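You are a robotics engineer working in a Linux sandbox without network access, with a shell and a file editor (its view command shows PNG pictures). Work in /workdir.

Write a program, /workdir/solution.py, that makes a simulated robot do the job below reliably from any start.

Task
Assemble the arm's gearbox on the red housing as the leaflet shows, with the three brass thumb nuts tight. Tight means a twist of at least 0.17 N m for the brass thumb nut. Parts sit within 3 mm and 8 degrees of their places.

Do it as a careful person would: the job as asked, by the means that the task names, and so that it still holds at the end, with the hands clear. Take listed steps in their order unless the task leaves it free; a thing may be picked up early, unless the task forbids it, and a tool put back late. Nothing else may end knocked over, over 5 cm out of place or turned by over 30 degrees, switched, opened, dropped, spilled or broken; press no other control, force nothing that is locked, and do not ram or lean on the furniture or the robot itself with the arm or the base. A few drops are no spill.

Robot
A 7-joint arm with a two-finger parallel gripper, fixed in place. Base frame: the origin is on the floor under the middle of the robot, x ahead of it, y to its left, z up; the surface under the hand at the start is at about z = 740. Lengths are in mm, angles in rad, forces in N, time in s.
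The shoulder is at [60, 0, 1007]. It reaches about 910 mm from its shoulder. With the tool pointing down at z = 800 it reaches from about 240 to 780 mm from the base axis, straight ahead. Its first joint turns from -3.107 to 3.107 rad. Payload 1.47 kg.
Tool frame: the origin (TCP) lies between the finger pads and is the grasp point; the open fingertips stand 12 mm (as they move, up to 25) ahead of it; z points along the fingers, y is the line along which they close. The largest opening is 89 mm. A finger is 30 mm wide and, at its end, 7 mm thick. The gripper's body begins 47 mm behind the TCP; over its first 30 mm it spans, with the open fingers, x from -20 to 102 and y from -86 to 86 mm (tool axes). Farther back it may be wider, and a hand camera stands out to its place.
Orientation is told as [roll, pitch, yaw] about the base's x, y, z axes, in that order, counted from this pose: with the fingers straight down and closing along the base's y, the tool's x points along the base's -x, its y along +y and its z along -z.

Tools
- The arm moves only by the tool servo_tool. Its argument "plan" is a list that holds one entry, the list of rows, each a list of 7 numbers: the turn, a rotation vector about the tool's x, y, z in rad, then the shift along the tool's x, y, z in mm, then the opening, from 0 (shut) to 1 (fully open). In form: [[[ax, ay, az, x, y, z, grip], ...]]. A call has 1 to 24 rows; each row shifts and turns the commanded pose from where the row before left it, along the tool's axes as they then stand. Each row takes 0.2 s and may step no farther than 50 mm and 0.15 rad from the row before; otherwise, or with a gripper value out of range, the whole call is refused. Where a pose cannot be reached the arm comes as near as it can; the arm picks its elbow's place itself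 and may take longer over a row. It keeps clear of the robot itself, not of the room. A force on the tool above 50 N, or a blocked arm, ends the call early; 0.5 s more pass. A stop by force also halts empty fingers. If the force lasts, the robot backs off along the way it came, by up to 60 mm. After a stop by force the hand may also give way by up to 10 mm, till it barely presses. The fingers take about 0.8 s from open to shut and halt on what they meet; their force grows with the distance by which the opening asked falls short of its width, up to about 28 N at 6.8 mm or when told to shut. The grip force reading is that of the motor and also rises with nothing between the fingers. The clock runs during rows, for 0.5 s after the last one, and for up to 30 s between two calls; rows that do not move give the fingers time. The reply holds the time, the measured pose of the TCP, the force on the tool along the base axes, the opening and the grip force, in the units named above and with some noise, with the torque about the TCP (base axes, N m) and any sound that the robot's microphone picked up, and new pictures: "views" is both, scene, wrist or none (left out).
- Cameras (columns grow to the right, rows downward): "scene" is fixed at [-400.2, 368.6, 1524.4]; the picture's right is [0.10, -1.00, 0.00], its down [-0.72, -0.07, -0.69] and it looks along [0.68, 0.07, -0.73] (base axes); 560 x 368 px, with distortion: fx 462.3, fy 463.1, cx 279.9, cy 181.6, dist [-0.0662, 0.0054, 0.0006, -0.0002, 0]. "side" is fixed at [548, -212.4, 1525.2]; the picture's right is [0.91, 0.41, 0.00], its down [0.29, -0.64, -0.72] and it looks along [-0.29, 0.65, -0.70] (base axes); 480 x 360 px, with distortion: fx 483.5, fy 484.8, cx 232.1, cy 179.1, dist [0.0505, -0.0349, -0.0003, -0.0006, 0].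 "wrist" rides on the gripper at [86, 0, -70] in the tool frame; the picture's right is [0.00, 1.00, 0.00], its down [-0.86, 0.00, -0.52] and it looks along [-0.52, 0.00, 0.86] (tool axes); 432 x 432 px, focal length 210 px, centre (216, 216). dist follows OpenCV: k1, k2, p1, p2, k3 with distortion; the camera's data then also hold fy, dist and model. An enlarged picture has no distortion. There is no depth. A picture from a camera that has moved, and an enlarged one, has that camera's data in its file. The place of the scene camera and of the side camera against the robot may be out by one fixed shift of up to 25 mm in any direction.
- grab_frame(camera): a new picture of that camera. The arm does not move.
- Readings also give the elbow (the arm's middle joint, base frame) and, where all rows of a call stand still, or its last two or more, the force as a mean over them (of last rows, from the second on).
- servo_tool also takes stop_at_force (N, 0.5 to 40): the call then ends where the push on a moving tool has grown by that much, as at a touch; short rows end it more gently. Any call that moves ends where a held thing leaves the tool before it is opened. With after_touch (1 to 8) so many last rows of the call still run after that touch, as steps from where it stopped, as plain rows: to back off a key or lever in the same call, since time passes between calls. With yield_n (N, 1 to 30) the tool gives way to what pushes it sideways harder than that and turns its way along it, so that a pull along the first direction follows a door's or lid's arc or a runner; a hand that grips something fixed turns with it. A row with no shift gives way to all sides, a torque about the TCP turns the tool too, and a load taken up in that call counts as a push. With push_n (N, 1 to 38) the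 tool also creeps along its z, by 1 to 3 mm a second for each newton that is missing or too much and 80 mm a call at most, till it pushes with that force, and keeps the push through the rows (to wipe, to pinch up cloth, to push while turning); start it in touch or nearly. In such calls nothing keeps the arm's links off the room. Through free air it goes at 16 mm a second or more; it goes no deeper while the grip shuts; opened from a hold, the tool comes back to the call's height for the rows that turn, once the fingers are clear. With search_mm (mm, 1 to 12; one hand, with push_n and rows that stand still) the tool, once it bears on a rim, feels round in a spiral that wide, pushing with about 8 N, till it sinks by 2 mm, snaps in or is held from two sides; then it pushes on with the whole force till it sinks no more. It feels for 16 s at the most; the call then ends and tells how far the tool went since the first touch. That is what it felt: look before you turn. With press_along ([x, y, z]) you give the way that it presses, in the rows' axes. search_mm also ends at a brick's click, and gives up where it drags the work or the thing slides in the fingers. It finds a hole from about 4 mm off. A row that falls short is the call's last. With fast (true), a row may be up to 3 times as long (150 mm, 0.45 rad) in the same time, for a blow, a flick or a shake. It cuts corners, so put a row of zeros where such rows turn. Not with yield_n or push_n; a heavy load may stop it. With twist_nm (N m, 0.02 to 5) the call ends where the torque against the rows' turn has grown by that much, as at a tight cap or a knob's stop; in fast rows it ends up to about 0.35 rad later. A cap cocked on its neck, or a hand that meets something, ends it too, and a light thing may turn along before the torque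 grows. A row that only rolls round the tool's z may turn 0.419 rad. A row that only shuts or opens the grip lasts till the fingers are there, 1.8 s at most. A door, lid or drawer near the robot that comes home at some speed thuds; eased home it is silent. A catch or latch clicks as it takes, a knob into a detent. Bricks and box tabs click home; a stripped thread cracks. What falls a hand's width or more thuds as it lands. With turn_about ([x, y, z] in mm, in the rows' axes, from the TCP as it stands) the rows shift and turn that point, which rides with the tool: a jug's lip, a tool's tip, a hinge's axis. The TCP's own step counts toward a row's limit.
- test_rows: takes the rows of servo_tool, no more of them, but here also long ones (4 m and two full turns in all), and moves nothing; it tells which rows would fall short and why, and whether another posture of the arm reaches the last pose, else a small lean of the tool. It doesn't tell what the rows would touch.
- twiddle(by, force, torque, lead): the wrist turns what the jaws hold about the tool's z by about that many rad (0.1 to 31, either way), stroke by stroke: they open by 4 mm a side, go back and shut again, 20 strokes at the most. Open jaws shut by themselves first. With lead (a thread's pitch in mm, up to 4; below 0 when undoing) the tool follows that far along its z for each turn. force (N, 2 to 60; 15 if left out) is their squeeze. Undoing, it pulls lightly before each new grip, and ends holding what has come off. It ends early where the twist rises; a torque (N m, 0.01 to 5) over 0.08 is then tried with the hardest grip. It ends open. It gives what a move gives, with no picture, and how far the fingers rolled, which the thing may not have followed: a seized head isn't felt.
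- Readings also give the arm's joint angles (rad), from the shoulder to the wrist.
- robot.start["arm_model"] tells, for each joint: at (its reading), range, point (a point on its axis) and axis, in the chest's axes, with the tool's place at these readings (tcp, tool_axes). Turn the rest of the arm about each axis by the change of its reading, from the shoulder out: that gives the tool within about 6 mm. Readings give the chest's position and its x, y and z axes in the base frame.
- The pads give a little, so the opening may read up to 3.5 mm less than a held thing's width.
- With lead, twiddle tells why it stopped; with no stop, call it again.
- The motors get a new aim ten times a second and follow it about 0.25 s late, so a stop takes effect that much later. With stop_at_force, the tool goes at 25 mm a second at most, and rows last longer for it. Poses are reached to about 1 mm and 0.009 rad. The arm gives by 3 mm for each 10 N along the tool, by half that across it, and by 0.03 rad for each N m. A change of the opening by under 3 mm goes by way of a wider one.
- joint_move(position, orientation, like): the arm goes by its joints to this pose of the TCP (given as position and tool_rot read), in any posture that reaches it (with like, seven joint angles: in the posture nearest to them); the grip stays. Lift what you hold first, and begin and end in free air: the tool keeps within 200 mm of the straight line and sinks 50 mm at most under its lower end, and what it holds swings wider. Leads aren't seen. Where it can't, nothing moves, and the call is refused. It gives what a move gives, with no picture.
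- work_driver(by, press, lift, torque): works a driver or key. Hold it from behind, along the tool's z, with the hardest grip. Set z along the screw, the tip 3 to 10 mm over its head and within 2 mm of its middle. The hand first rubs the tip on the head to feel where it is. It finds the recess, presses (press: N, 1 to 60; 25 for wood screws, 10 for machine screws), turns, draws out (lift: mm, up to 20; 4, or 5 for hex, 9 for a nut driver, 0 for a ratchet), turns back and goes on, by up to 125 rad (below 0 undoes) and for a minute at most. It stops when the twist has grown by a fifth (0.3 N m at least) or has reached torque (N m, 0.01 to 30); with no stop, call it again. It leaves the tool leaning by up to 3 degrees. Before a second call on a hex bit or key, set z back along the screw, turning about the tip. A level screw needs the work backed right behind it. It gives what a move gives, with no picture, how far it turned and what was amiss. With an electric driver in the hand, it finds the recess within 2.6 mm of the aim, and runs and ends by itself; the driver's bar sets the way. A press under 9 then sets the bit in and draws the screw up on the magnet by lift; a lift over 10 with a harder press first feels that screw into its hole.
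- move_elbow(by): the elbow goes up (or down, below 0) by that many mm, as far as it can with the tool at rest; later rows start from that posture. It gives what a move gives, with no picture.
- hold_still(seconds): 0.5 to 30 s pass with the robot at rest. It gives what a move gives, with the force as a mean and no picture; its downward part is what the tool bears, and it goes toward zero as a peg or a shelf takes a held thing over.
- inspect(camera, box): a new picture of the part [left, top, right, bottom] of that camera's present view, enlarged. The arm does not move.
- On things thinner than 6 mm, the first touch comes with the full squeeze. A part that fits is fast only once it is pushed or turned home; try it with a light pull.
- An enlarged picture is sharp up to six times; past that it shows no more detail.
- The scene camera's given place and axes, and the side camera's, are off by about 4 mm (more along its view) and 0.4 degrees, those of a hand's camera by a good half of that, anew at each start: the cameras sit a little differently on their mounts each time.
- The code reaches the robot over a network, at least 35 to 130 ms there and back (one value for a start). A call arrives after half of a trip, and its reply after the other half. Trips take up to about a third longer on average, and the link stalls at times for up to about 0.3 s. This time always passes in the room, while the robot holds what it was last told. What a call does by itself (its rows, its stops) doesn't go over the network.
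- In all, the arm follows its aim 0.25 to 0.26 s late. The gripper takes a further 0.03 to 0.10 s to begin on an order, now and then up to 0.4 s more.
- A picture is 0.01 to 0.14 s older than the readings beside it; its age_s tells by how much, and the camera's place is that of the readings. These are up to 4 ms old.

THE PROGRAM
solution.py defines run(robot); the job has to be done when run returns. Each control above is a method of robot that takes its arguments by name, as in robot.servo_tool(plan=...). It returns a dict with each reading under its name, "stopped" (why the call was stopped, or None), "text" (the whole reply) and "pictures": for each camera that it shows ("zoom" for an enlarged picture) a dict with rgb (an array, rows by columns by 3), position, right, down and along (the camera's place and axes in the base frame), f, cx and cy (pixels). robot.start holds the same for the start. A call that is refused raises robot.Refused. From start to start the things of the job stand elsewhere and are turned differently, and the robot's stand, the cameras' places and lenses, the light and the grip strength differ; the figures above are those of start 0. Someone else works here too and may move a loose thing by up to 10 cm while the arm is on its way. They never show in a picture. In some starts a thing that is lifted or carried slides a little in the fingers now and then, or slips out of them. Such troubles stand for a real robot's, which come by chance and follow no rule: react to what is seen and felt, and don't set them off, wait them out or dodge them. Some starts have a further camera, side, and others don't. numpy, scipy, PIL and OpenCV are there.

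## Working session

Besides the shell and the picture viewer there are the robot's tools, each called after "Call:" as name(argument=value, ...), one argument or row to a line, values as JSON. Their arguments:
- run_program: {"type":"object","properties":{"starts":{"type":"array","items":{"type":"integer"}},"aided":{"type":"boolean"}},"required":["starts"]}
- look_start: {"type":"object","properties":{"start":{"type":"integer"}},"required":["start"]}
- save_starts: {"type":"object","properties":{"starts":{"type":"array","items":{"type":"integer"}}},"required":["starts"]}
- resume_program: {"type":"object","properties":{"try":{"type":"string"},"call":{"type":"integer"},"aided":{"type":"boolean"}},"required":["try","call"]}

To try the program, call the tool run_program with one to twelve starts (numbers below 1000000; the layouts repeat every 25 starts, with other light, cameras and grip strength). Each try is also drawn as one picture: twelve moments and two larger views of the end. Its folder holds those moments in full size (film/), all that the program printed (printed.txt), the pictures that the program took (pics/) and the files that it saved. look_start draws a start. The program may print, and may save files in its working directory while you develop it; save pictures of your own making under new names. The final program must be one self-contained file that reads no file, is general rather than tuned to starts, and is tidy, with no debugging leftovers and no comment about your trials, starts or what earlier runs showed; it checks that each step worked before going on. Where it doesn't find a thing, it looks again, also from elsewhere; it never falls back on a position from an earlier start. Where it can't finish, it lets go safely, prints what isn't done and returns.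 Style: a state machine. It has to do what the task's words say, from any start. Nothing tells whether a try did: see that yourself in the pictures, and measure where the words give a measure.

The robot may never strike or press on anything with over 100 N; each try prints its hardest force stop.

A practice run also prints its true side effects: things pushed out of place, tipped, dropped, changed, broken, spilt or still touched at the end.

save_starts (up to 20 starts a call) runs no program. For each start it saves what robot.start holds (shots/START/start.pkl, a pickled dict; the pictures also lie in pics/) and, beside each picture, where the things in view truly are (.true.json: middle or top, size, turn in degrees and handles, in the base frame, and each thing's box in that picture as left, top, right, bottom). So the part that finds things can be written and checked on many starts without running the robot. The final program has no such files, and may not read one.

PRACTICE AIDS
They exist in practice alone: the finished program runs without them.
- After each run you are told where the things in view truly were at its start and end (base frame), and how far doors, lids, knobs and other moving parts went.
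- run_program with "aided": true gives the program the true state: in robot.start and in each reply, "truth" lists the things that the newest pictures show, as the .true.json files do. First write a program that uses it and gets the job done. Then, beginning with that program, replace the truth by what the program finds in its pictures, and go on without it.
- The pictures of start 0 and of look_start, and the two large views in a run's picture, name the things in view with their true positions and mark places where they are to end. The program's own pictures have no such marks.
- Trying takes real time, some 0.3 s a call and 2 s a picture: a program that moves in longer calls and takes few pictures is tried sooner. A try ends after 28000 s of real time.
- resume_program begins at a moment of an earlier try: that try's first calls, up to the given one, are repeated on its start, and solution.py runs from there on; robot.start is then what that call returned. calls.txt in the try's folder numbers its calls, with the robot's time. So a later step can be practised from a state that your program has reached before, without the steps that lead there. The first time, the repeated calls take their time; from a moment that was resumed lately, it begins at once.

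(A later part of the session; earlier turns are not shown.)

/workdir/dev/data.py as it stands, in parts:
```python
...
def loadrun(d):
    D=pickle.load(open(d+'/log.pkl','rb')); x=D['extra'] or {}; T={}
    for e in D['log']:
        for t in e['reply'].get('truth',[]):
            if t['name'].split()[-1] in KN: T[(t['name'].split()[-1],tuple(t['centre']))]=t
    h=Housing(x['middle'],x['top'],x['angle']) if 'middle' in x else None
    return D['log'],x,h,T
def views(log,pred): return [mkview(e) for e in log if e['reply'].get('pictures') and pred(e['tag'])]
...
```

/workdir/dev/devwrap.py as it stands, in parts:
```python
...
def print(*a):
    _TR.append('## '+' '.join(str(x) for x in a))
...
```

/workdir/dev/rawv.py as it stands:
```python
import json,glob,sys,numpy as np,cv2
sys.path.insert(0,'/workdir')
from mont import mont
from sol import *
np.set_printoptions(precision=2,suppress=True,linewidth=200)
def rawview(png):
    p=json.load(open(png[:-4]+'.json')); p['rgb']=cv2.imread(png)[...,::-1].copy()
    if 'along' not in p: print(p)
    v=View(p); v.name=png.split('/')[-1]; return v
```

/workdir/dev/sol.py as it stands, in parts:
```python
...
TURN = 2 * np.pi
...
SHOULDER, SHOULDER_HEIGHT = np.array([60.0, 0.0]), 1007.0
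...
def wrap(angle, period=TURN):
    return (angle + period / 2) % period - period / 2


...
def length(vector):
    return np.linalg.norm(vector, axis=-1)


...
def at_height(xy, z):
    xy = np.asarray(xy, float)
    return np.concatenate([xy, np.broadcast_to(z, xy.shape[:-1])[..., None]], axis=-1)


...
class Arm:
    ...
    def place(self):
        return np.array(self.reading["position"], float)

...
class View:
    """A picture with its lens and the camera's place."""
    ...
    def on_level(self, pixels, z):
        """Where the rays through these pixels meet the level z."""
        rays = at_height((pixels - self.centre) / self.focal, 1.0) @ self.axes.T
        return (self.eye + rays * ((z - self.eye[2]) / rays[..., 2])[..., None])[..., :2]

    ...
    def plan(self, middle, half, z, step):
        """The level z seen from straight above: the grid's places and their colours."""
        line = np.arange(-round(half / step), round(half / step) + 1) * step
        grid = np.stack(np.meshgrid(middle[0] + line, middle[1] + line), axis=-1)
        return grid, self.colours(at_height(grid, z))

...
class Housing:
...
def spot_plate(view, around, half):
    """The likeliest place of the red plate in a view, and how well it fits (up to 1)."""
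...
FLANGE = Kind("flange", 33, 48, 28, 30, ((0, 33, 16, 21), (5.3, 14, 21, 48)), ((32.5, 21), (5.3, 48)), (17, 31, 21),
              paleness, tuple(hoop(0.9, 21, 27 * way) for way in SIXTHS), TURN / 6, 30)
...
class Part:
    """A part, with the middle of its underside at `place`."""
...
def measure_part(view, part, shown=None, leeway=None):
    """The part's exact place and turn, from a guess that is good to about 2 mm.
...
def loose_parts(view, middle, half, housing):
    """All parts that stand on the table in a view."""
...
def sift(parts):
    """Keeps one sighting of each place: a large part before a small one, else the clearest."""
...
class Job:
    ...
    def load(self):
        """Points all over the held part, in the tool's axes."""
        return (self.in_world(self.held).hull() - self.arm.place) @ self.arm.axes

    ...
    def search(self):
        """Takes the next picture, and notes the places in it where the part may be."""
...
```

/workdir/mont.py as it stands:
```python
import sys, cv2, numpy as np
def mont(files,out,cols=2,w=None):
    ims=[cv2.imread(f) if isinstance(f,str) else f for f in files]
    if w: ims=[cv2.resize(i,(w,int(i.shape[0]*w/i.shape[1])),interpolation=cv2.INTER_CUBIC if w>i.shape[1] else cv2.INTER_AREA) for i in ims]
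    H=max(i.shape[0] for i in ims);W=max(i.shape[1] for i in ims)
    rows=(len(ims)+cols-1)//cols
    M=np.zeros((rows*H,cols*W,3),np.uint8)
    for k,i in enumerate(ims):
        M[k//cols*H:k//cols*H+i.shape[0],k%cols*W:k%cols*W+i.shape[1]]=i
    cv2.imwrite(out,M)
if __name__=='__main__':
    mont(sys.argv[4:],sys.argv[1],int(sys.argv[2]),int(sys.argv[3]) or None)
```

View /workdir/tmp.png

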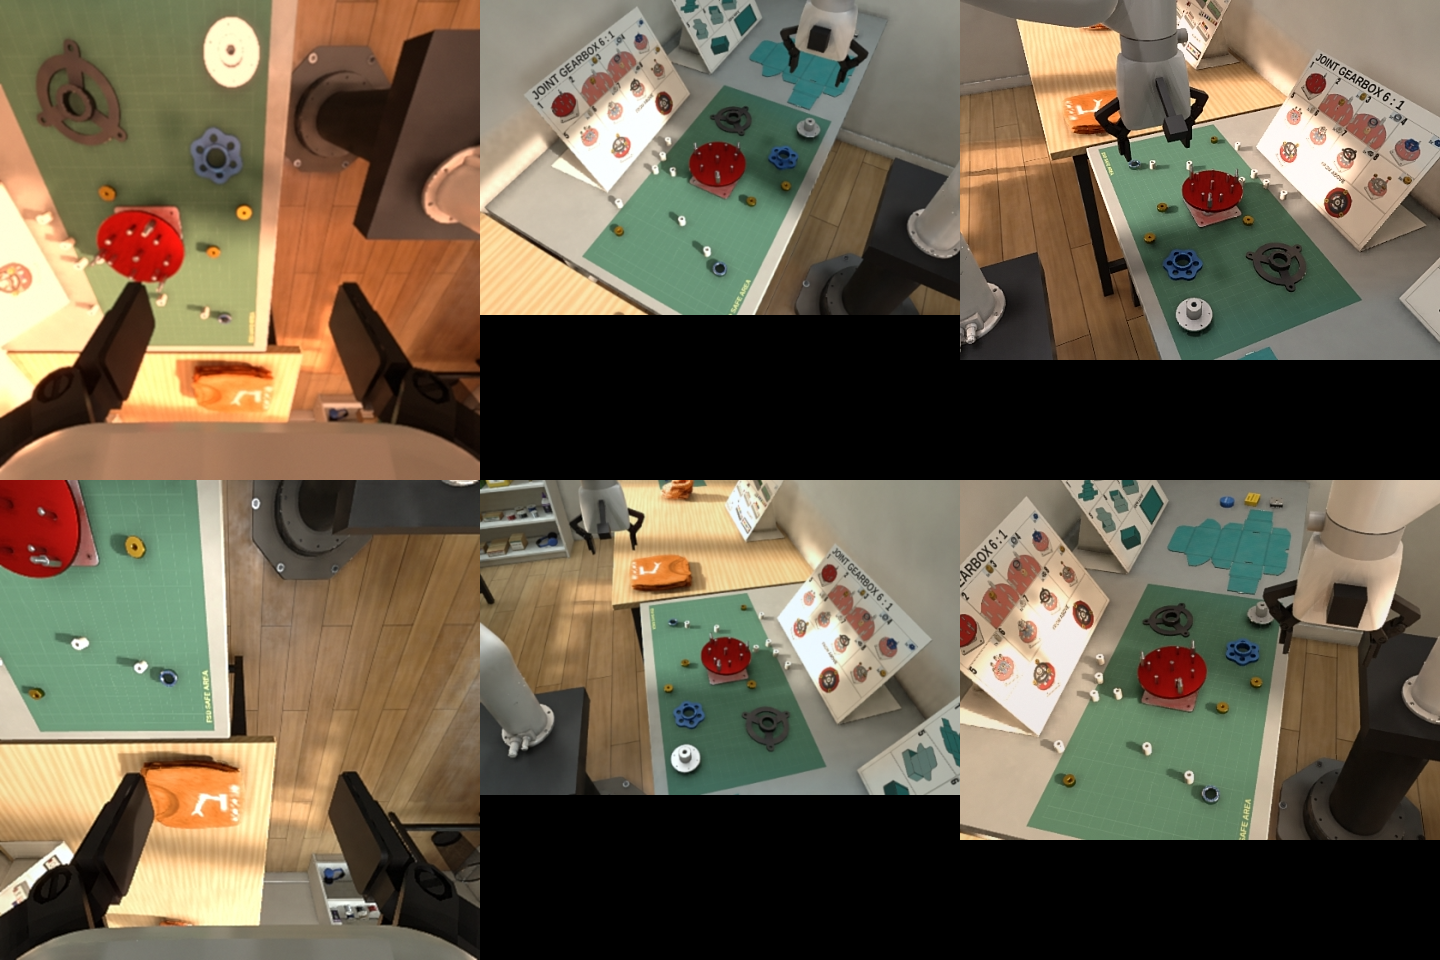

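```bash
cd /workdir/dev
cat > an37.py <<'E'
from rawv import *
import pickle
R=[]
for d in glob.glob('/workdir/shots/*'):
    n=int(d.split('/')[-1]); S=pickle.load(open(d+'/start.pkl','rb'))
    V={c:View(p) for c,p in S['pictures'].items()}
    mid,sc=max((spot_plate(v,SHOULDER+[200,0],750) for v in V.values()),key=lambda g:g[1])
    for c,v in V.items():
        g,col=v.plan(mid,330,740.,3.)
        r=length(g-mid); col=col[(r>95)&(r<(330 if c=='wrist' else 170))]; col=col[np.isfinite(col).all(1)]
        col=col[(col[:,1]>np.sqrt(col[:,0]*col[:,2])*1.12)]
        m=np.median(col,axis=0) if len(col)>200 else np.full(3,np.nan)
        y=v.image.mean(-1); lap=cv2.Laplacian(y,cv2.CV_32F); g1=np.hypot(*np.gradient(y)); g2=np.hypot(*np.gradient(cv2.GaussianBlur(y,(0,0),1.5)))
        R.append((n,c,m[1],m[0]/m[1],m[2]/m[1],np.median(np.abs(lap)),np.percentile(g1,99)/np.percentile(g2,99),np.median(y),(v.image.max(-1)>=254).mean()))
pickle.dump(R,open('light.pkl','wb'))
for k,name in enumerate(['mat g','r/g','b/g','grain','sharp','median','clipped']):
  for cams in (('wrist',),('scene','side')):
    L=sorted([r for r in R if np.isfinite(r[2+k]) and r[1] in cams],key=lambda r:r[2+k])
    f=lambda r:f'{r[0]}{r[1][:2]}:{r[2+k]:.2f}'
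    print(name,' '.join(map(f,L[:4])),'..',f'{L[len(L)//2][2+k]:.2f}','..',' '.join(map(f,L[-4:])))
print([r[:2] for r in R if not np.isfinite(r[2])])
E
python3 an37.py 2>&1 | tail -50
```

```text
mat g 16wr:86.03 274wr:87.74 202wr:88.02 253wr:88.45 .. 110.87 .. 4wr:134.93 232wr:136.93 229wr:138.38 17wr:160.73
mat g 237si:69.40 211si:71.66 231si:72.23 272si:75.29 .. 97.75 .. 278si:139.72 220sc:139.75 229si:145.69 10sc:162.00
r/g 249wr:0.60 205wr:0.62 14wr:0.62 245wr:0.62 .. 0.68 .. 246wr:0.73 18wr:0.75 239wr:0.76 67wr:1.03
r/g 225sc:0.57 265si:0.58 218sc:0.58 14sc:0.59 .. 0.66 .. 17sc:0.73 212si:0.73 67si:0.75 17si:0.78
b/g 67wr:0.67 219wr:0.75 212wr:0.77 246wr:0.77 .. 0.84 .. 223wr:0.89 265wr:0.90 16wr:0.90 245wr:0.92
b/g 246sc:0.75 17si:0.75 0si:0.75 67si:0.76 .. 0.83 .. 238si:0.90 218sc:0.90 4sc:0.90 225sc:0.93
grain 242wr:2.67 274wr:2.67 249wr:2.67 231wr:2.67 .. 3.00 .. 270wr:4.33 220wr:4.33 212wr:4.67 209wr:5.00
grain 245sc:2.67 13sc:2.67 200sc:2.67 236sc:2.67 .. 3.33 .. 234si:4.00 228si:4.00 246si:4.00 277si:4.67
sharp 67wr:1.56 0wr:1.61 242wr:1.64 227wr:1.67 .. 2.12 .. 220wr:2.80 270wr:2.87 212wr:2.93 234wr:2.96
sharp 233si:1.86 220sc:1.91 244si:1.92 261si:1.96 .. 2.38 .. 205sc:2.88 268sc:2.89 205si:2.89 255si:2.95
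median 205wr:80.00 218wr:80.33 274wr:82.33 204wr:83.00 .. 103.33 .. 2wr:125.33 4wr:133.00 210wr:133.33 229wr:137.33
median 231si:72.67 270si:76.00 237si:82.67 204si:83.00 .. 107.67 .. 212sc:142.33 207sc:146.33 229sc:146.33 10sc:169.33
clipped 3wr:0.00 274wr:0.00 243wr:0.00 255wr:0.00 .. 0.00 .. 212wr:0.10 67wr:0.12 219wr:0.12 246wr:0.14
clipped 3sc:0.00 256sc:0.00 256si:0.00 248si:0.00 .. 0.00 .. 207sc:0.07 243si:0.08 212sc:0.11 10sc:0.20
[]
```

```bash
cd /workdir/dev; cat ev.py; cat data.py; ls ../runs/028_start67; ls ../runs/028_start67/pics | head -60 | tr '\n' ' '; cat ../runs/028_start67/printed.txt; nproc
```

```text
from data import *
import sol,re
from multiprocessing import Pool
TR={}
for d in RUNS:
    TR[int(d.split('start')[1])%25]=[(k,np.array(c)) for (k,c),t in loadrun(d)[3].items()]
def one(d):
    log,x,h,_=loadrun(d); T=TR[int(d.split('start')[1])%25]
    job=Job.__new__(Job); job.housing=h; job.outward=x['outward']
    V=views(log,lambda t:t.split(' ')[0]=='survey')[:8]
    if len(V)<8: return d,None
    allp=[p for v,pl in zip(V,[s for s,_ in job.survey_lookouts()]) for p in loose_parts(v,pl,170,h)]; S=sift(allp); out=[]
    for k,c in T:
        q=[p.quality for p in S if p.kind.name==k and length(p.place[:2]-c[:2])<(14 if k=='cover' else 4)]
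        out.append((k,max(q,default=0),sum(p.kind.name==k and length(p.place[:2]-c[:2])<(14 if k=='cover' else 4) for p in allp)))
    false=[(p.kind.name,round(p.quality,2),p.place[:2].round().tolist()) for p in S if not any(p.kind.name==k and length(p.place[:2]-c[:2])<(14 if k=='cover' else 4) for k,c in T)]
    return d,(out,false)
if __name__=='__main__':
    D=sorted(d for d in glob.glob('/workdir/runs/0*_start*') if int(d.split('/')[-1][:3])>=9 and '013_' not in d and int(d.split('start')[1])%25 in TR)
    R=[(d,r) for d,r in Pool(4).map(one,D) if r]
    print(len(R),'runs')
    for k in KN: print(k,np.sort([q for d,(o,f) in R for n,q,_ in o if n==k])[:8].round(2),'med',np.median([q for d,(o,f) in R for n,q,_ in o if n==k]).round(2))
    for d,(o,f) in R:
        if f: print(d[-11:],f)
import pickle,glob,sys,numpy as np,cv2
sys.path.insert(0,'/workdir')
from mont import mont
from sol import *
from lib0 import Rof
np.set_printoptions(precision=2,suppress=True,linewidth=200)
KN=('cam','bearing','disc','roller','flange','cover','nut')
def mkview(e):
    p=dict(list(e['reply']['pictures'].values())[0]); p['rgb']=cv2.imdecode(p['rgb'],1)
    v=View(p,np.array(e['state']['position']),Rof(e['state']['tool_rot'])).mounted(e['mount']); v.e=e; return v
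def loadrun(d):
    D=pickle.load(open(d+'/log.pkl','rb')); x=D['extra'] or {}; T={}
    for e in D['log']:
        for t in e['reply'].get('truth',[]):
            if t['name'].split()[-1] in KN: T[(t['name'].split()[-1],tuple(t['centre']))]=t
    h=Housing(x['middle'],x['top'],x['angle']) if 'middle' in x else None
    return D['log'],x,h,T
def views(log,pred): return [mkview(e) for e in log if e['reply'].get('pictures') and pred(e['tag'])]
def bgr(v): return np.nan_to_num(v.image if hasattr(v,'image') else v).astype('u1')[...,::-1].copy()
RUNS=sorted(glob.glob('/workdir/runs/00[67]_*'))
calls.txt
film
film.png
pics
printed.txt
solution.py
000_scene.json 000_scene.png 000_side.json 000_side.png 000_wrist.json 000_wrist.png 002_wrist.json 002_wrist.png 005_zoom.json 005_zoom.png 007_zoom.json 007_zoom.png 010_zoom.json 010_zoom.png 012_zoom.json 012_zoom.png 015_zoom.json 015_zoom.png 017_zoom.json 017_zoom.png 020_zoom.json 020_zoom.png 021_zoom.json 021_zoom.png 023_wrist.json 023_wrist.png 026_zoom.json 026_zoom.png 028_zoom.json 028_zoom.png 031_zoom.json 031_zoom.png 033_zoom.json 033_zoom.png 036_zoom.json 036_zoom.png 038_zoom.json 038_zoom.png 041_zoom.json 041_zoom.png 043_zoom.json 043_zoom.png 046_zoom.json 046_zoom.png 048_zoom.json 048_zoom.png 051_zoom.json 051_zoom.png 053_zoom.json 053_zoom.png 056_zoom.json 056_zoom.png 058_zoom.json 058_zoom.png 061_zoom.json 061_zoom.png 063_zoom.json 063_zoom.png 067_zoom.json 067_zoom.png cam: the fingers did not close on it
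cam: the fingers did not close on it
cam: it is not where it was
cam: it slipped out of the fingers
Not done, as the bearing was not found: bearing, disc, roller, roller, roller, roller, roller, roller, roller, flange, cover, nut, nut, nut
2
```

```bash
cd /workdir/dev; cat > an38.py <<'E'
from rawv import *
from copy import copy
import pickle
d='/workdir/runs/028_start67/pics/'
T=[(t['name'].split()[-1],np.array(t['centre'])) for c in ('scene','side','wrist') for t in json.load(open(f'/workdir/shots/67/pics/000_{c}.true.json'))['things']]
T=list({(k,tuple(c)):(k,c) for k,c in T if k in ('cam','bearing','disc','roller','flange','cover','nut')}.values())
v0=rawview(d+'002_wrist.png'); mid,sc=spot_plate(v0,np.array([250,-500.]),500); print(mid,sc)
h=Housing(mid,798.)
def gains(view,housing):
    grid,colour=view.plan(housing.middle,170,housing.table,3.)
    out=length(grid-housing.middle); r,g,b=np.moveaxis(colour,-1,0)
    mat=colour[(out>95)&(out<170)&(g*g>1.2*r*b)]
    gain=np.array([.68,1,.84])/np.median(mat/mat[:,1:2],axis=0); print(len(mat),np.median(mat,axis=0))
    return gain
G=gains(v0,h); print(G)
V=[rawview(d+f'{n:03d}_zoom.png') for n in (26,28,31,33,36,38,41,43)]
ims=[]
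for name,f in (('raw',lambda im:im),('min1',lambda im:np.minimum(im*G/G.min(),255)),('g1',lambda im:np.minimum(im*G,255)),
    ('keepclip',lambda im:np.where(im>=250,np.maximum(im*G,(im*G).max(-1,keepdims=True)),im*G).clip(0,255))):
    W=[copy(v) for v in V]
    for w in W: w.image=f(w.image).astype(np.float32)
    allp=[p for w in W for p in loose_parts(w,at_height(w.on_level(np.array([216.,216]),740),740),170,h)]; S=sift(allp)
    print(name,[(k[:3],round(max([p.quality for p in S if p.kind.name==k and length(p.place[:2]-c[:2])<(14 if k=='cover' else 6)],default=0),2)) for k,c in sorted(T,key=lambda t:t[0])])
    print('  false',[(p.kind.name,round(p.quality,2),p.place[:2].round().tolist()) for p in S if not any(p.kind.name==k and length(p.place[:2]-c[:2])<(14 if k=='cover' else 6) for k,c in T)])
    ims+=[W[k].image.astype('u1')[...,::-1].copy() for k in (0,1,2,5,6)]
mont(ims,'/workdir/tmp.png',5,280)
E
OMP_NUM_THREADS=1 python3 an38.py
```

```text
[ 148. -527.] 0.9373903274536133
6624 [112.77 108.42  68.88]
[0.68 1.   1.3 ]
raw [('bea', 0), ('cam', 0.85), ('cov', 0), ('dis', 0.76), ('fla', 0.59), ('nut', 0.59), ('nut', 0.89), ('nut', 0.85), ('rol', 0.88), ('rol', 0.55), ('rol', 0.8), ('rol', 0.8), ('rol', 0.47), ('rol', 0.55), ('rol', 0.72)]
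  false [('cam', 0.62, [371.0, -402.0])]
min1 [('bea', 0.43), ('cam', 0.84), ('cov', 0.52), ('dis', 0.91), ('fla', 0.57), ('nut', 0.61), ('nut', 0.85), ('nut', 0.73), ('rol', 0.78), ('rol', 0), ('rol', 0), ('rol', 0.54), ('rol', 0.74), ('rol', 0), ('rol', 0.47)]
  false []
g1 [('bea', 0.67), ('cam', 0.84), ('cov', 0.5), ('dis', 0.9), ('fla', 0.63), ('nut', 0.59), ('nut', 0), ('nut', 0), ('rol', 0.83), ('rol', 0.49), ('rol', 0.7), ('rol', 0.73), ('rol', 0.78), ('rol', 0.5), ('rol', 0.64)]
  false []
keepclip [('bea', 0.6), ('cam', 0.84), ('cov', 0.5), ('dis', 0.9), ('fla', 0.71), ('nut', 0.59), ('nut', 0.91), ('nut', 0.89), ('rol', 0.9), ('rol', 0.57), ('rol', 0.81), ('rol', 0.82), ('rol', 0.83), ('rol', 0.61), ('rol', 0.74)]
  false []
```

View /workdir/tmp.png

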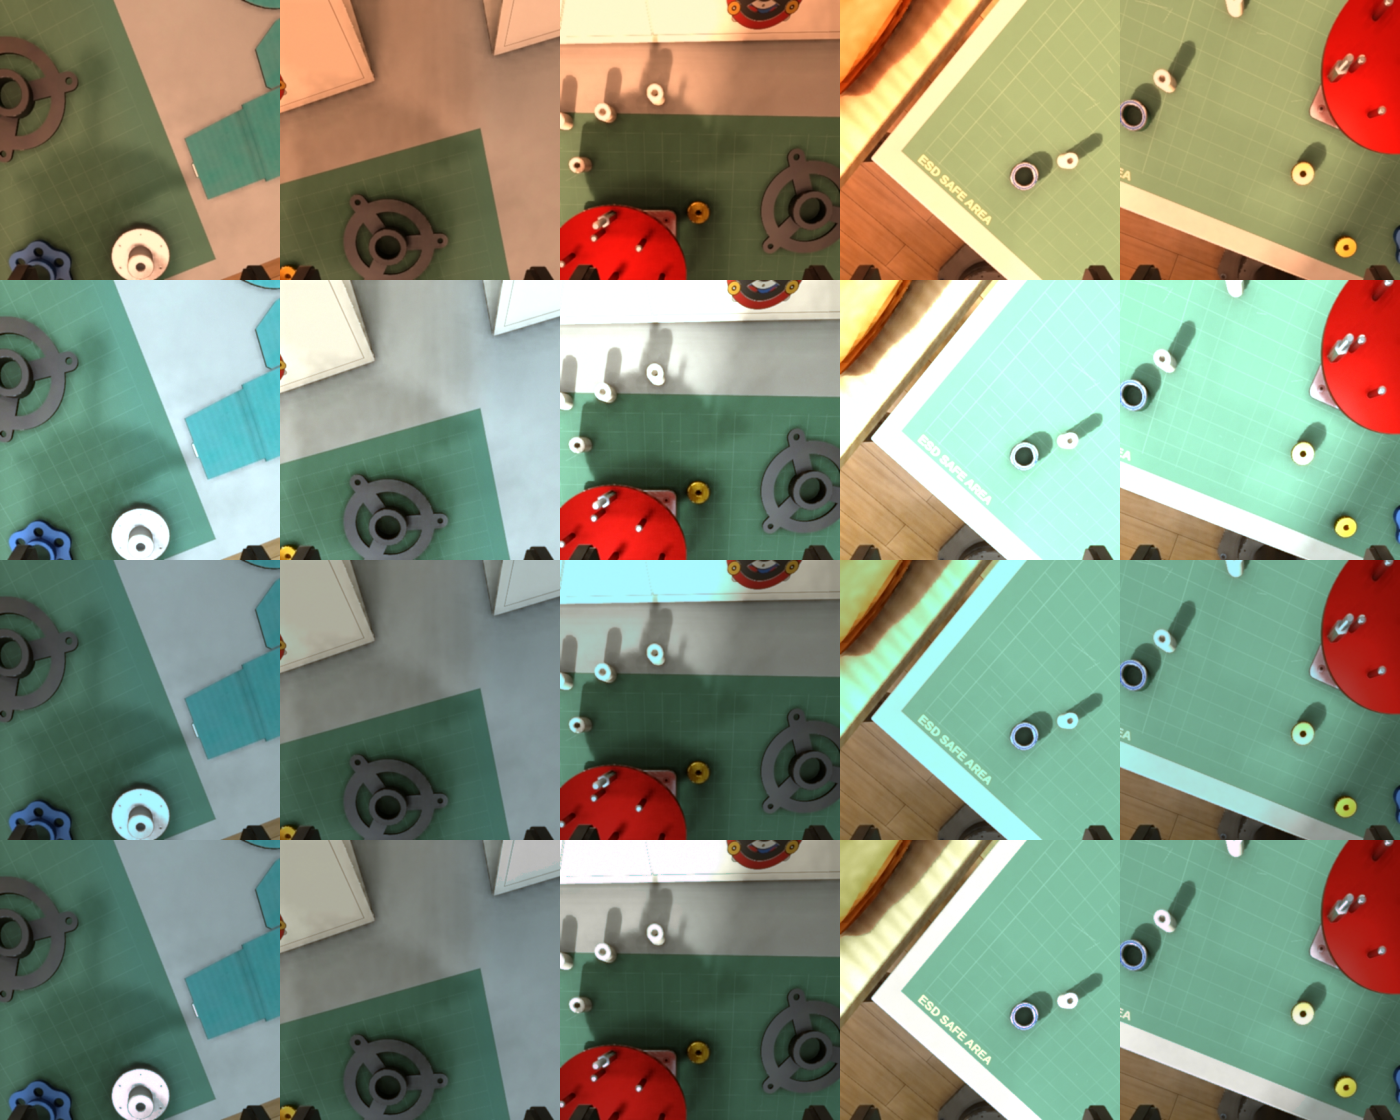

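```bash
cd /workdir/dev
cat > an39.py <<'E'
from data import *
import re
for d in sorted(glob.glob('/workdir/runs/0*_start*')):
    try: L=open(d+'/trace.txt').read().split('\n')
    except: continue
    for i,l in enumerate(L):
        if l.startswith('==== insert cover'):
            out=[]
            for m in L[i+1:]:
                if m.startswith('===='): break
                p=re.search(r' p(\[.*?\]) r(\[.*?\]) F(\[.*?\])',m)
                if p: 
                    P=eval(p.group(1)); out.append(('S' if 'search' in m else 'f')+f' z{P[2]:.1f} xy{P[0]:.1f},{P[1]:.1f} yaw{np.degrees(eval(p.group(2))[2]):.1f} F{eval(p.group(3))}')
            print(d[14:],' | '.join(out[-3:]) if any(o[0]=='S' for o in out) else 'ok '+out[-1].split('F')[1])
E
python3 an39.py; ls ../runs/028_start70; grep -n "search" ../runs/028_start70/calls.txt | tail -12 | cut -c1-200
```

```text
008_start31 ok [-0.3, 0.1, -0.4]
009_start25 ok [-0.5, -0.4, -0.4]
009_start29 ok [1.3, -0.9, 2.9]
010_start25 f z865.7 xy269.4,481.7 yaw-140.2 F[-0.4, -0.2, -2.0] | S z849.3 xy267.3,480.4 yaw-144.4 F[5.7, -7.4, 10.4]
010_start26 ok [-2.2, 1.5, 4.1]
010_start30 ok [-3.0, -4.6, 4.8]
011_start27 ok [-1.7, -3.3, 6.0]
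011_start28 ok [0.1, -0.2, 2.7]
011_start31 ok [-2.0, 1.3, 4.9]
011_start32 f z857.9 xy337.9,480.9 yaw-79.2 F[-2.2, 1.4, -2.3] | f z856.4 xy338.3,481.1 yaw-79.3 F[-5.3, -5.0, 14.1] | S z849.7 xy337.6,479.3 yaw-78.8 F[0.1, -0.2, 0.4]
011_start33 ok [0.1, -0.4, 1.4]
011_start34 ok [-1.6, -2.3, 4.4]
011_start35 ok [0.3, 0.6, -0.1]
011_start36 ok [-2.6, -0.5, 5.5]
012_start50 ok [-0.5, -2.9, 5.3]
012_start51 f z867.6 xy580.3,-0.7 yaw131.3 F[-3.1, 0.7, 2.1] | S z849.6 xy578.8,-0.9 yaw133.7 F[0.4, -0.2, 0.3]
012_start52 f z866.5 xy303.1,515.2 yaw-100.8 F[-0.7, -0.2, -1.7] | S z848.9 xy303.0,514.0 yaw-99.2 F[0.0, -0.4, 0.7]
012_start54 ok [-0.9, -1.5, 4.7]
012_start55 ok [0.0, -1.6, 5.0]
012_start56 ok [-0.5, -0.9, 4.8]
012_start57 f z877.2 xy339.4,480.1 yaw-79.3 F[-0.7, 0.4, -0.5] | S z849.5 xy338.4,479.3 yaw-80.0 F[-0.6, -0.9, 0.7]
014_start51 ok [-1.2, -0.4, 3.1]
014_start56 ok [-2.6, 0.7, 1.6]
015_start76 ok [-1.1, -0.4, 0.0]
015_start81 ok [-2.8, -1.5, 5.5]
016_start53 ok [-1.0, -2.2, 4.8]
016_start61 ok [-3.8, 0.0, 5.8]
017_start77 ok [0.5, 1.3, 2.2]
017_start80 f z867.2 xy444.5,516.0 yaw-149.2 F[-0.4, -1.0, -0.3] | S z850.6 xy444.3,515.3 yaw-149.1 F[0.2, -1.5, 0.3]
017_start83 ok [-1.9, 0.7, 3.7]
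019_start103 ok [0.5, 0.1, 0.1]
019_start84 ok [-0.1, -2.8, 4.9]
019_start85 ok [-3.2, -1.2, 5.3]
020_start105 ok [0.3, -1.0, 4.5]
020_start106 ok [-2.0, -0.4, 5.0]
020_start107 f z866.2 xy338.0,480.6 yaw-82.9 F[-0.4, -0.8, 1.0] | S z849.6 xy338.5,479.5 yaw-86.9 F[-0.5, -0.4, 0.0]
020_start108 ok [-2.2, 1.1, 4.0]
020_start109 ok [1.4, -2.5, 5.0]
020_start110 ok [-0.2, 0.2, 4.9]
020_start111 ok [0.3, -0.6, -0.5]
020_start125 ok [0.1, -2.6, 5.4]
024_start44 ok [-1.4, 0.7, 4.5]
calls.txt
film
film.png
pics
printed.txt
solution.py
```

```bash
cd /workdir/dev; head -5 ../runs/028_start70/calls.txt; tail -150 ../runs/028_start70/calls.txt | cut -c1-90 | awk '{printf "%s ; ", $0}' | head -c 5000; echo; cat ../runs/028_start70/printed.txt; awk '/==== insert cover/{f=1} f{print; n++} n>7{exit}' ../runs/020_start107/trace.txt | cut -c1-420;  awk '/==== insert cover/{f=1} f{print; n++} n>5{exit}' ../runs/010_start25/trace.txt | cut -c1-420
```

```text
1 5.2 s servo_tool
2 5.3 s grab_frame
3 7.4 s servo_tool
4 7.4 s inspect
5 10.4 s servo_tool
262 444.7 s servo_tool ; 263 448.9 s servo_tool ; 264 449.0 s inspect ; 265 450.7 s servo_tool ; 266 452.3 s servo_tool ; 267 452.4 s inspect ; 268 455.3 s servo_tool ; 269 456.5 s servo_tool ; 270 458.1 s servo_tool ; 271 463.6 s servo_tool ; 272 465.6 s servo_tool ; 273 465.6 s inspect ; 274 468.6 s servo_tool ; 275 470.0 s servo_tool ; 276 471.6 s servo_tool ; 277 471.6 s inspect ; 278 473.7 s servo_tool ; 279 473.8 s inspect ; 280 474.8 s servo_tool ; 281 477.0 s servo_tool ; 282 477.0 s inspect ; 283 479.0 s servo_tool ; 284 480.5 s servo_tool ; 285 480.6 s inspect ; 286 483.2 s servo_tool ; 287 484.8 s servo_tool ; 288 486.4 s servo_tool ; 289 491.9 s servo_tool ; 290 494.1 s servo_tool ; 291 494.1 s inspect ; 292 496.6 s servo_tool ;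 293 513.5 s servo_tool ; 294 522.2 s servo_tool ; 295 523.2 s servo_tool ; 296 524.8 s servo_tool ; 297 524.8 s inspect ; 298 527.7 s servo_tool ; 299 527.8 s inspect ; 300 552.6 s servo_tool ; 301 554.1 s servo_tool ; 302 556.7 s servo_tool ; 303 558.4 s servo_tool ; 304 560.0 s servo_tool ; 305 564.9 s servo_tool ; 306 568.0 s servo_tool ; 307 569.1 s servo_tool ; 308 570.7 s servo_tool ; 309 572.0 s servo_tool ; 310 574.8 s servo_tool ; 311 574.8 s inspect ; 312 576.8 s servo_tool ; 313 578.4 s servo_tool ; 314 578.5 s inspect ; 315 581.1 s servo_tool ; 316 582.8 s servo_tool ; 317 584.3 s servo_tool ; 318 589.9 s servo_tool ; 319 590.7 s servo_tool ; 320 590.7 s inspect ; 321 594.2 s servo_tool ; 322 596.0 s servo_tool ; 323 597.5 s servo_tool ; 324 597.6 s inspect ; 325 599.4 s servo_tool ; 326 599.5 s inspect ; 327 600.5 s servo_tool ; 328 602.1 s servo_tool ; 329 602.1 s inspect ; 330 604.1 s servo_tool ; 331 605.7 s servo_tool ; 332 605.7 s inspect ; 333 608.3 s servo_tool ; 334 609.5 s servo_tool ; 335 611.0 s servo_tool ; 336 615.8 s servo_tool ; 337 615.9 s inspect ; 338 618.3 s servo_tool ; 339 678.4 s twiddle ; 340 746.8 s twiddle ; 341 766.6 s twiddle ; 342 778.0 s twiddle ; 343 789.3 s twiddle ; 344 806.1 s twiddle ; 345 820.2 s twiddle ; 346 821.4 s servo_tool ; 347 823.0 s servo_tool ; 348 823.1 s inspect ; 349 824.0 s servo_tool ; 350 827.6 s servo_tool ; 351 827.7 s inspect ; 352 830.5 s servo_tool ; 353 832.0 s servo_tool ; 354 832.1 s inspect ; 355 834.7 s servo_tool ; 356 835.9 s servo_tool ; 357 837.4 s servo_tool ; 358 843.0 s servo_tool ; 359 844.8 s servo_tool ; 360 844.9 s inspect ; 361 847.1 s servo_tool ; 362 906.6 s twiddle ; 363 975.0 s twiddle ; 364 996.4 s twiddle ; 365 1007.5 s twiddle ; 366 1018.8 s twiddle ; 367 1034.3 s twiddle ; 368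 1055.4 s twiddle ; 369 1056.7 s servo_tool ; 370 1058.2 s servo_tool ; 371 1058.3 s inspect ; 372 1059.3 s servo_tool ; 373 1062.0 s servo_tool ; 374 1062.1 s inspect ; 375 1064.6 s servo_tool ; 376 1066.1 s servo_tool ; 377 1067.1 s servo_tool ; 378 1067.2 s inspect ; 379 1069.9 s servo_tool ; 380 1071.1 s servo_tool ; 381 1072.8 s servo_tool ; 382 1073.7 s servo_tool ; 383 1077.3 s servo_tool ; 384 1080.2 s servo_tool ; 385 1081.2 s servo_tool ; 386 1082.7 s servo_tool ; 387 1084.0 s servo_tool ; 388 1086.4 s servo_tool ; 389 1086.4 s inspect ; 390 1088.1 s servo_tool ; 391 1089.7 s servo_tool ; 392 1089.7 s inspect ; 393 1092.3 s servo_tool ; 394 1093.5 s servo_tool ; 395 1095.1 s servo_tool ; 396 1100.8 s servo_tool ; 397 1103.2 s servo_tool ; 398 1103.3 s inspect ; 399 1105.4 s servo_tool ; 400 1166.7 s twiddle ; 401 1236.6 s twiddle ; 402 1258.9 s twiddle ; 403 1269.9 s twiddle ; 404 1281.2 s twiddle ; 405 1312.6 s twiddle ; 406 1324.7 s twiddle ; 407 1325.5 s servo_tool ; 408 1327.0 s servo_tool ; 409 1327.1 s inspect ; 410 1332.6 s servo_tool ; 411 1336.3 s servo_tool ; 
cover: a turn is off, so it is fitted anew
==== insert cover
260 461.7 servo 14 {'stop_at_force': 10} p[338.0, 480.6, 866.2] r[0.006, 0.0, -1.447] F[-0.4, -0.8, 1.0] T[0.03, -0.06, 0.0] w43.6/27.0 j3=0.45 j7=-0.494 stopped in row 10: the force on the tool changed by as much as was asked; the commanded pose now lies on the row's line, as far along as the tool got
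## insert cover True 39.2 [-0.4 -0.8  1. ] [0.03 1.04]
261 467.0 servo 5 {'push_n': 15, 'search_mm': 4} p[338.5, 479.5, 849.6] r[-0.003, 0.005, -1.517] F[-0.5, -0.4, 0.0] T[0.03, -0.04, 0.0] w42.6/25.5 j3=0.435 j7=-0.429 mean force: [-1.77, -1.97, 6.07] | the tool went since the first touch: [0.5, -1.4, -16.4] | stopped in row 5: it sank and bears again, or is held from two sides; the commanded pose is now the measured one
## search 22.6 [-0.5 -0.4  0. ]
==== release cover
262 468.0 servo 1  p[338.5, 479.5, 849.6] r[-0.003, 0.005, -1.517] F[-0.7, -0.5, 0.3] T[-0.02, 0.02, 0.01] w51.7/0.1 j3=0.435 j7=-0.429 mean force: [0.0, -0.26, 0.04]
263 469.6 servo 5  p[338.1, 479.6, 886.9] r[0.0, -0.002, -1.516] F[-0.1, -0.2, 0.7] T[-0.01, 0.0, 0.0] w51.7/0.0 j3=0.45 j7=-0.443 
==== insert cover
267 464.5 servo 14 {'stop_at_force': 10} p[269.4, 481.7, 865.7] r[-0.002, 0.002, -2.447] F[-0.4, -0.2, -2.0] T[-0.01, -0.01, -0.05] w43.5/21.7 j3=0.737 j7=0.695 stopped in row 10: the force on the tool changed by as much as was asked; the commanded pose now lies on the row's line, as far along as the tool got
## insert cover True 38.4 [-0.4 -0.2 -2. ] [0.4  0.84]
268 482.8 servo 5 {'push_n': 15, 'search_mm': 4} p[267.3, 480.4, 849.3] r[0.007, -0.037, -2.52] F[5.7, -7.4, 10.4] T[-0.02, 0.02, -0.06] w43.0/21.0 j3=0.689 j7=0.761 mean force: [-0.14, -0.46, 6.59] | the tool went since the first touch: [-2.2, -1.4, -0.2]
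## search 22.1 [ 5.7 -7.4 10.4] chest axes: [[1.0, 0.0, 0.0], [0.0, 1.0, 0.0003], [0.0, -0.0003, 1.0]]
==== release cover
```

```bash
cd /workdir/dev; cat > an40.py <<'E'
from data import *
E=[]
for d in sorted(glob.glob('/workdir/runs/0*_start*')):
    try: log,x,h,T=loadrun(d)
    except Exception: continue
    if h is None or 'flat' not in x: continue
    V=views(log,lambda t:t.startswith(('check_turn cover','check_seat cover','verify cover','check cover')))
    if not V: continue
    v=V[-1]; nom=h.angle-wrap(x['flat']-h.angle)/6+TURN/12
    seat=Part(FLANGE,at_height(h.middle,h.top+2),nom)
    s=measure_part(v,seat); t=[t for t in v.e['reply'].get('truth',[]) if 'flange' in t['name']]
    tr=np.degrees(wrap(np.radians(t[0]['yaw']-30)-nom,TURN/6)) if t else np.nan
    print(d[14:],f'q{s.quality:.2f} off{length(s.place-seat.place):.1f} turn {np.degrees(wrap(s.turn-nom,TURN/6)):.1f} truth {tr:.1f}  f{v.focal[0]:.0f} z{v.eye[2]:.0f}')
E
OMP_NUM_THREADS=1 python3 an40.py; cat s3_plan.py | sed -n 1,140p
```

```text
012_start50 q0.70 off0.2 turn 0.8 truth nan  f380 z994
012_start51 q0.72 off0.2 turn -0.5 truth nan  f366 z990
012_start52 q0.68 off0.2 turn -0.4 truth nan  f366 z989
012_start54 q0.74 off0.4 turn -0.3 truth nan  f375 z993
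012_start55 q0.68 off0.1 turn -1.0 truth nan  f384 z994
012_start56 q0.78 off0.2 turn 3.6 truth nan  f360 z990
012_start57 q0.76 off0.2 turn 1.2 truth nan  f370 z990
014_start51 q0.61 off0.3 turn 21.9 truth 15.9  f367 z990
014_start56 q0.66 off0.2 turn -20.2 truth 13.8  f360 z990
015_start76 q0.56 off0.7 turn 20.5 truth 15.7  f384 z997
015_start81 q0.64 off0.6 turn -20.7 truth 13.9  f367 z992
016_start53 q0.73 off0.1 turn -1.2 truth nan  f373 z991
016_start61 q0.67 off0.5 turn -2.0 truth -1.9  f375 z990
017_start77 q0.70 off0.7 turn 0.5 truth 0.2  f372 z991
017_start80 q0.76 off0.4 turn 3.3 truth 2.9  f362 z985
017_start83 q0.71 off0.1 turn 1.4 truth 1.8  f356 z985
019_start103 q0.72 off0.5 turn -0.2 truth -0.2  f364 z990
019_start84 q0.72 off0.3 turn 1.5 truth 2.0  f363 z990
019_start85 q0.76 off0.2 turn 0.1 truth nan  f362 z988
020_start105 q0.70 off0.6 turn -1.6 truth nan  f386 z997
020_start106 q0.70 off0.7 turn 3.1 truth nan  f369 z992
020_start107 q0.67 off0.3 turn 1.5 truth nan  f370 z989
020_start108 q0.74 off0.3 turn -0.8 truth nan  f370 z989
020_start109 q0.70 off0.4 turn -0.4 truth nan  f390 z997
020_start110 q0.64 off0.6 turn 0.5 truth nan  f373 z989
020_start111 q0.72 off0.3 turn 1.4 truth nan  f370 z994
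020_start125 q0.67 off0.2 turn 2.2 truth nan  f366 z990
024_start44 q0.74 off0.5 turn 0.3 truth -0.1  f373 z991


# ---------------------------------------------------------------- where the hand may go

PAD_HALF_WIDTH = 15.5
HEADINGS = np.arange(-56, 57) * 0.05
LEANS = (-0.8, -0.65, -0.5, -0.35, -0.25, -0.15, 0.0, 0.15, 0.25, 0.35, 0.5, 0.65, 0.8, 0.95)


def camera_at(eye, heading, lean=0.0):
    """The pose that puts the hand camera at `eye`."""
    return Pose(eye - tool_axes(heading, lean) @ CAMERA_PLACE, heading, lean)


def overhead_pose(target, height):
    """A pose that shows the target clear of the fingers, from as nearly above it as the arm allows."""
    heading = azimuth(target)
    out = length(target[:2] - SHOULDER)
    for shift in sorted(range(-600, 401, 10), key=abs):
        eye = at_height(SHOULDER + (out + shift) * unit(heading), target[2] + height)
        for lean in np.clip(0.3 - np.arctan2(shift, height) + np.array([0.0, 0.15]), 0.0, 0.9):
            pose = camera_at(eye, heading, lean)
            if pose.reach_margin() > 0:
                return pose
    raise Setback("no pose shows that place")


def way_up(pose, floor):
    """Poses that lead from this one up to the level `floor`, drawn inward where the arm is short."""
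    if pose.place[2] > floor - 2:
        return []
    top = pose.at(floor)
    if top.stretch < LONGEST_STRETCH:
        return [top]
    return [pose.at(min(floor, pose.place[2] + 50)), top.drawn_in(2 + 1.1 * (top.stretch - LONGEST_STRETCH))]


def way_across(start, goal):
    """Poses that lead from start to goal, drawn inward where the straight way is out of reach."""
    short = max(start.toward(goal, share).stretch for share in np.linspace(0.1, 0.9, 9)) - LONGEST_STRETCH
    return [pose.drawn_in(5 + 1.1 * short) for pose in (start, goal) if short > 2] + [goal]


def way_round(start, goal, leaflet, hand):
    """Poses that lead from start to goal, in front of the leaflet where the straight way meets it."""
    def gap(pose):
        return leaflet.gap(pose.place + hand @ pose.axes.T).min()

    needed = min(15, gap(start) - 1, gap(goal) - 1)
    for pulls in sorted(product(range(0, 241, 40), repeat=2), key=sum):
        first, last = (pose.shifted(at_height(-pull * unit(leaflet.facing), 0.0))
                       for pose, pull in zip((start, goal), pulls))
        if all(gap(first.toward(last, share)) > needed for share in np.linspace(0, 1, 25)):
            return [first] * bool(pulls[0]) + way_across(first, last) + [goal] * bool(pulls[1])
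    raise Setback("the leaflet is in the way")


@cache
def hand_points(narrow, wide):
    """Points all over the hand, in the tool's axes, while its opening stays between two widths."""
    inner, outer = narrow / 2, wide / 2
    tip = fingertip(narrow)
    fingers = [(-16, 16, inner, outer + 7, -15, tip, 4), (-8, 8, inner, outer + 14, -15, tip - 8, 4),
               (-14, 14, inner, outer + 16, -47, -15, 6), (-8, 8, inner, outer + 24, -47, -20, 6),
               (-8, 8, inner, outer + 52, -80, -28, 8)]
    body = [(-23, 33, 0, 54, -75, -46, 8), (-31, 36, 0, 54, -110, -75, 10), (-39, 39, 0, 54, -190, -110, 16),
            (-50, 50, 0, 50, -280, -190, 25), (-58, -30, 0, 24, -122, -79, 8),
            (74, 113, 0, 15, -101, -63, 8), (33, 80, 0, 7, -125, -86, 8)]
    clouds = []
    for *limits, spacing in fingers + body:
        lines = [np.linspace(a, b, 1 + int(np.ceil((b - a) / spacing))) for a, b in zip(limits[::2], limits[1::2])]
        grid = np.stack(np.meshgrid(*lines), axis=-1).reshape(-1, 3)
        on_edge = ((grid == limits[::2]) | (grid == limits[1::2])).sum(axis=1) >= 2
        clouds.append(grid[on_edge | (grid[:, 2] == limits[-1])])
    half = np.concatenate(clouds)
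    return np.concatenate([half, half * [1, -1, 1]])


def part_columns(part):
    """Upright cylinders (x, y, radius, top) that hold the part."""
    kind, (x, y, z) = part.kind, part.place
    if part.tilt > 0.1:
        hull = part.hull()
        return [(*part.centre[:2], length((hull - part.centre)[:, :2]).max(), hull[:, 2].max())]
    hub = [(x, y, kind.waist / 2, z + kind.height)]
    if kind is COVER:
        lugs = part.place[:2] + STUD_CIRCLE * unit(part.turn + np.arange(3) * TURN / 3)
        return hub + [(x, y, 54, z + 5)] + [(*lug, 9, z + 5) for lug in lugs]
    if kind in (DISC, FLANGE):
        return hub + [(x, y, kind.radius, z + kind.body[0][3])]
    return hub


class Room:
    """What the hand has to keep clear of: the table, the housing, the leaflet and the parts."""

    def __init__(self, housing, leaflet, parts):
        self.housing, self.leaflet = housing, leaflet
        top = housing.top
        diagonals = np.sqrt(2) * unit(housing.angle + (np.arange(4) + 0.5) * TURN / 4)
        self.columns = np.array(
            [(*housing.middle, radius, top + z) for radius, z in ((PLATE_RADIUS, 0), (MOTOR_RADIUS, 0), (4, SHAFT_TOP))]
            + [(*(housing.middle + (FOOT_HALF_SIDE - radius) * way), radius, housing.table + FOOT_HEIGHT)
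               for way in diagonals for radius in (8, 22, 44)]
            + [(*pin, 3, top + PIN_TOP) for pin in housing.pins]
            + [(*stud, radius, top + z) for stud in housing.studs for radius, z in ((5.8, POST_TOP), (3, STUD_TOP))]
            + [column for part in parts for column in part_columns(part)])

    def clearance(self, pose, hand, undercut=False):
        """The least gap between the hand and the room, for a pose with one place or many.
        The space under the red plate counts as taken, but for `undercut`."""
        points = pose.place[..., None, :] + hand @ pose.axes.T
        over_table = np.where(hand[:, 2] < -15, points[..., 2] - self.housing.table - 5, 15)
        gaps = np.minimum(self.leaflet.gap(points) - 5, over_table)
        low, high = points.reshape(-1, 3).min(axis=0), points.reshape(-1, 3).max(axis=0)
        for *middle, radius, top in self.columns:
            if length(np.clip(middle, low[:2], high[:2]) - middle) < radius + 15 and low[2] < top + 15:
                gap = np.maximum(length(points[..., :2] - middle) - radius, points[..., 2] - top)
                if undercut and radius == PLATE_RADIUS:
                    gap = np.maximum(gap, top - PLATE_THICKNESS - points[..., 2])
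                gaps = np.minimum(gaps, gap)
        return gaps.min(axis=-1)

    def headroom(self, pose, load):
        """The lowest level of the TCP, over this pose's place, at which the load's points pass everything."""
        points = pose.place * [1, 1, 0] + load @ pose.axes.T
        columns = self.columns[length(self.columns[:, :2] - pose.place[:2]) < 200 + self.columns[:, 2]]
        over = length(points[:, None, :2] - columns[:, :2]) < columns[:, 2] + 7
        level = max(pose.place[2], np.where(over, columns[:, 3] + 5 - points[:, 2:], 0).max(initial=0))
        while self.leaflet.gap(points + level * UP).min() < 4:
            level += 10
        return level

    def route(self, start, goal, load, cruise):
        """Poses that lead from start to goal at the level `cruise`, and higher only where they must."""
        span = length(goal.place[:2] - start.place[:2])
        shares = np.linspace(0, 1, 3 + int(max(span / 7, abs(goal.heading - start.heading) / 0.1)))
        turned = np.clip(shares * max(span, 1.0) / max(span - 130, 0.4 * span, 1.0), 0, 1)
        line = [Pose(at_height((start.place + s * (goal.place - start.place))[:2], cruise),
                     *start.toward(goal, t)[1:]) for s, t in zip(shares, turned)]
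```

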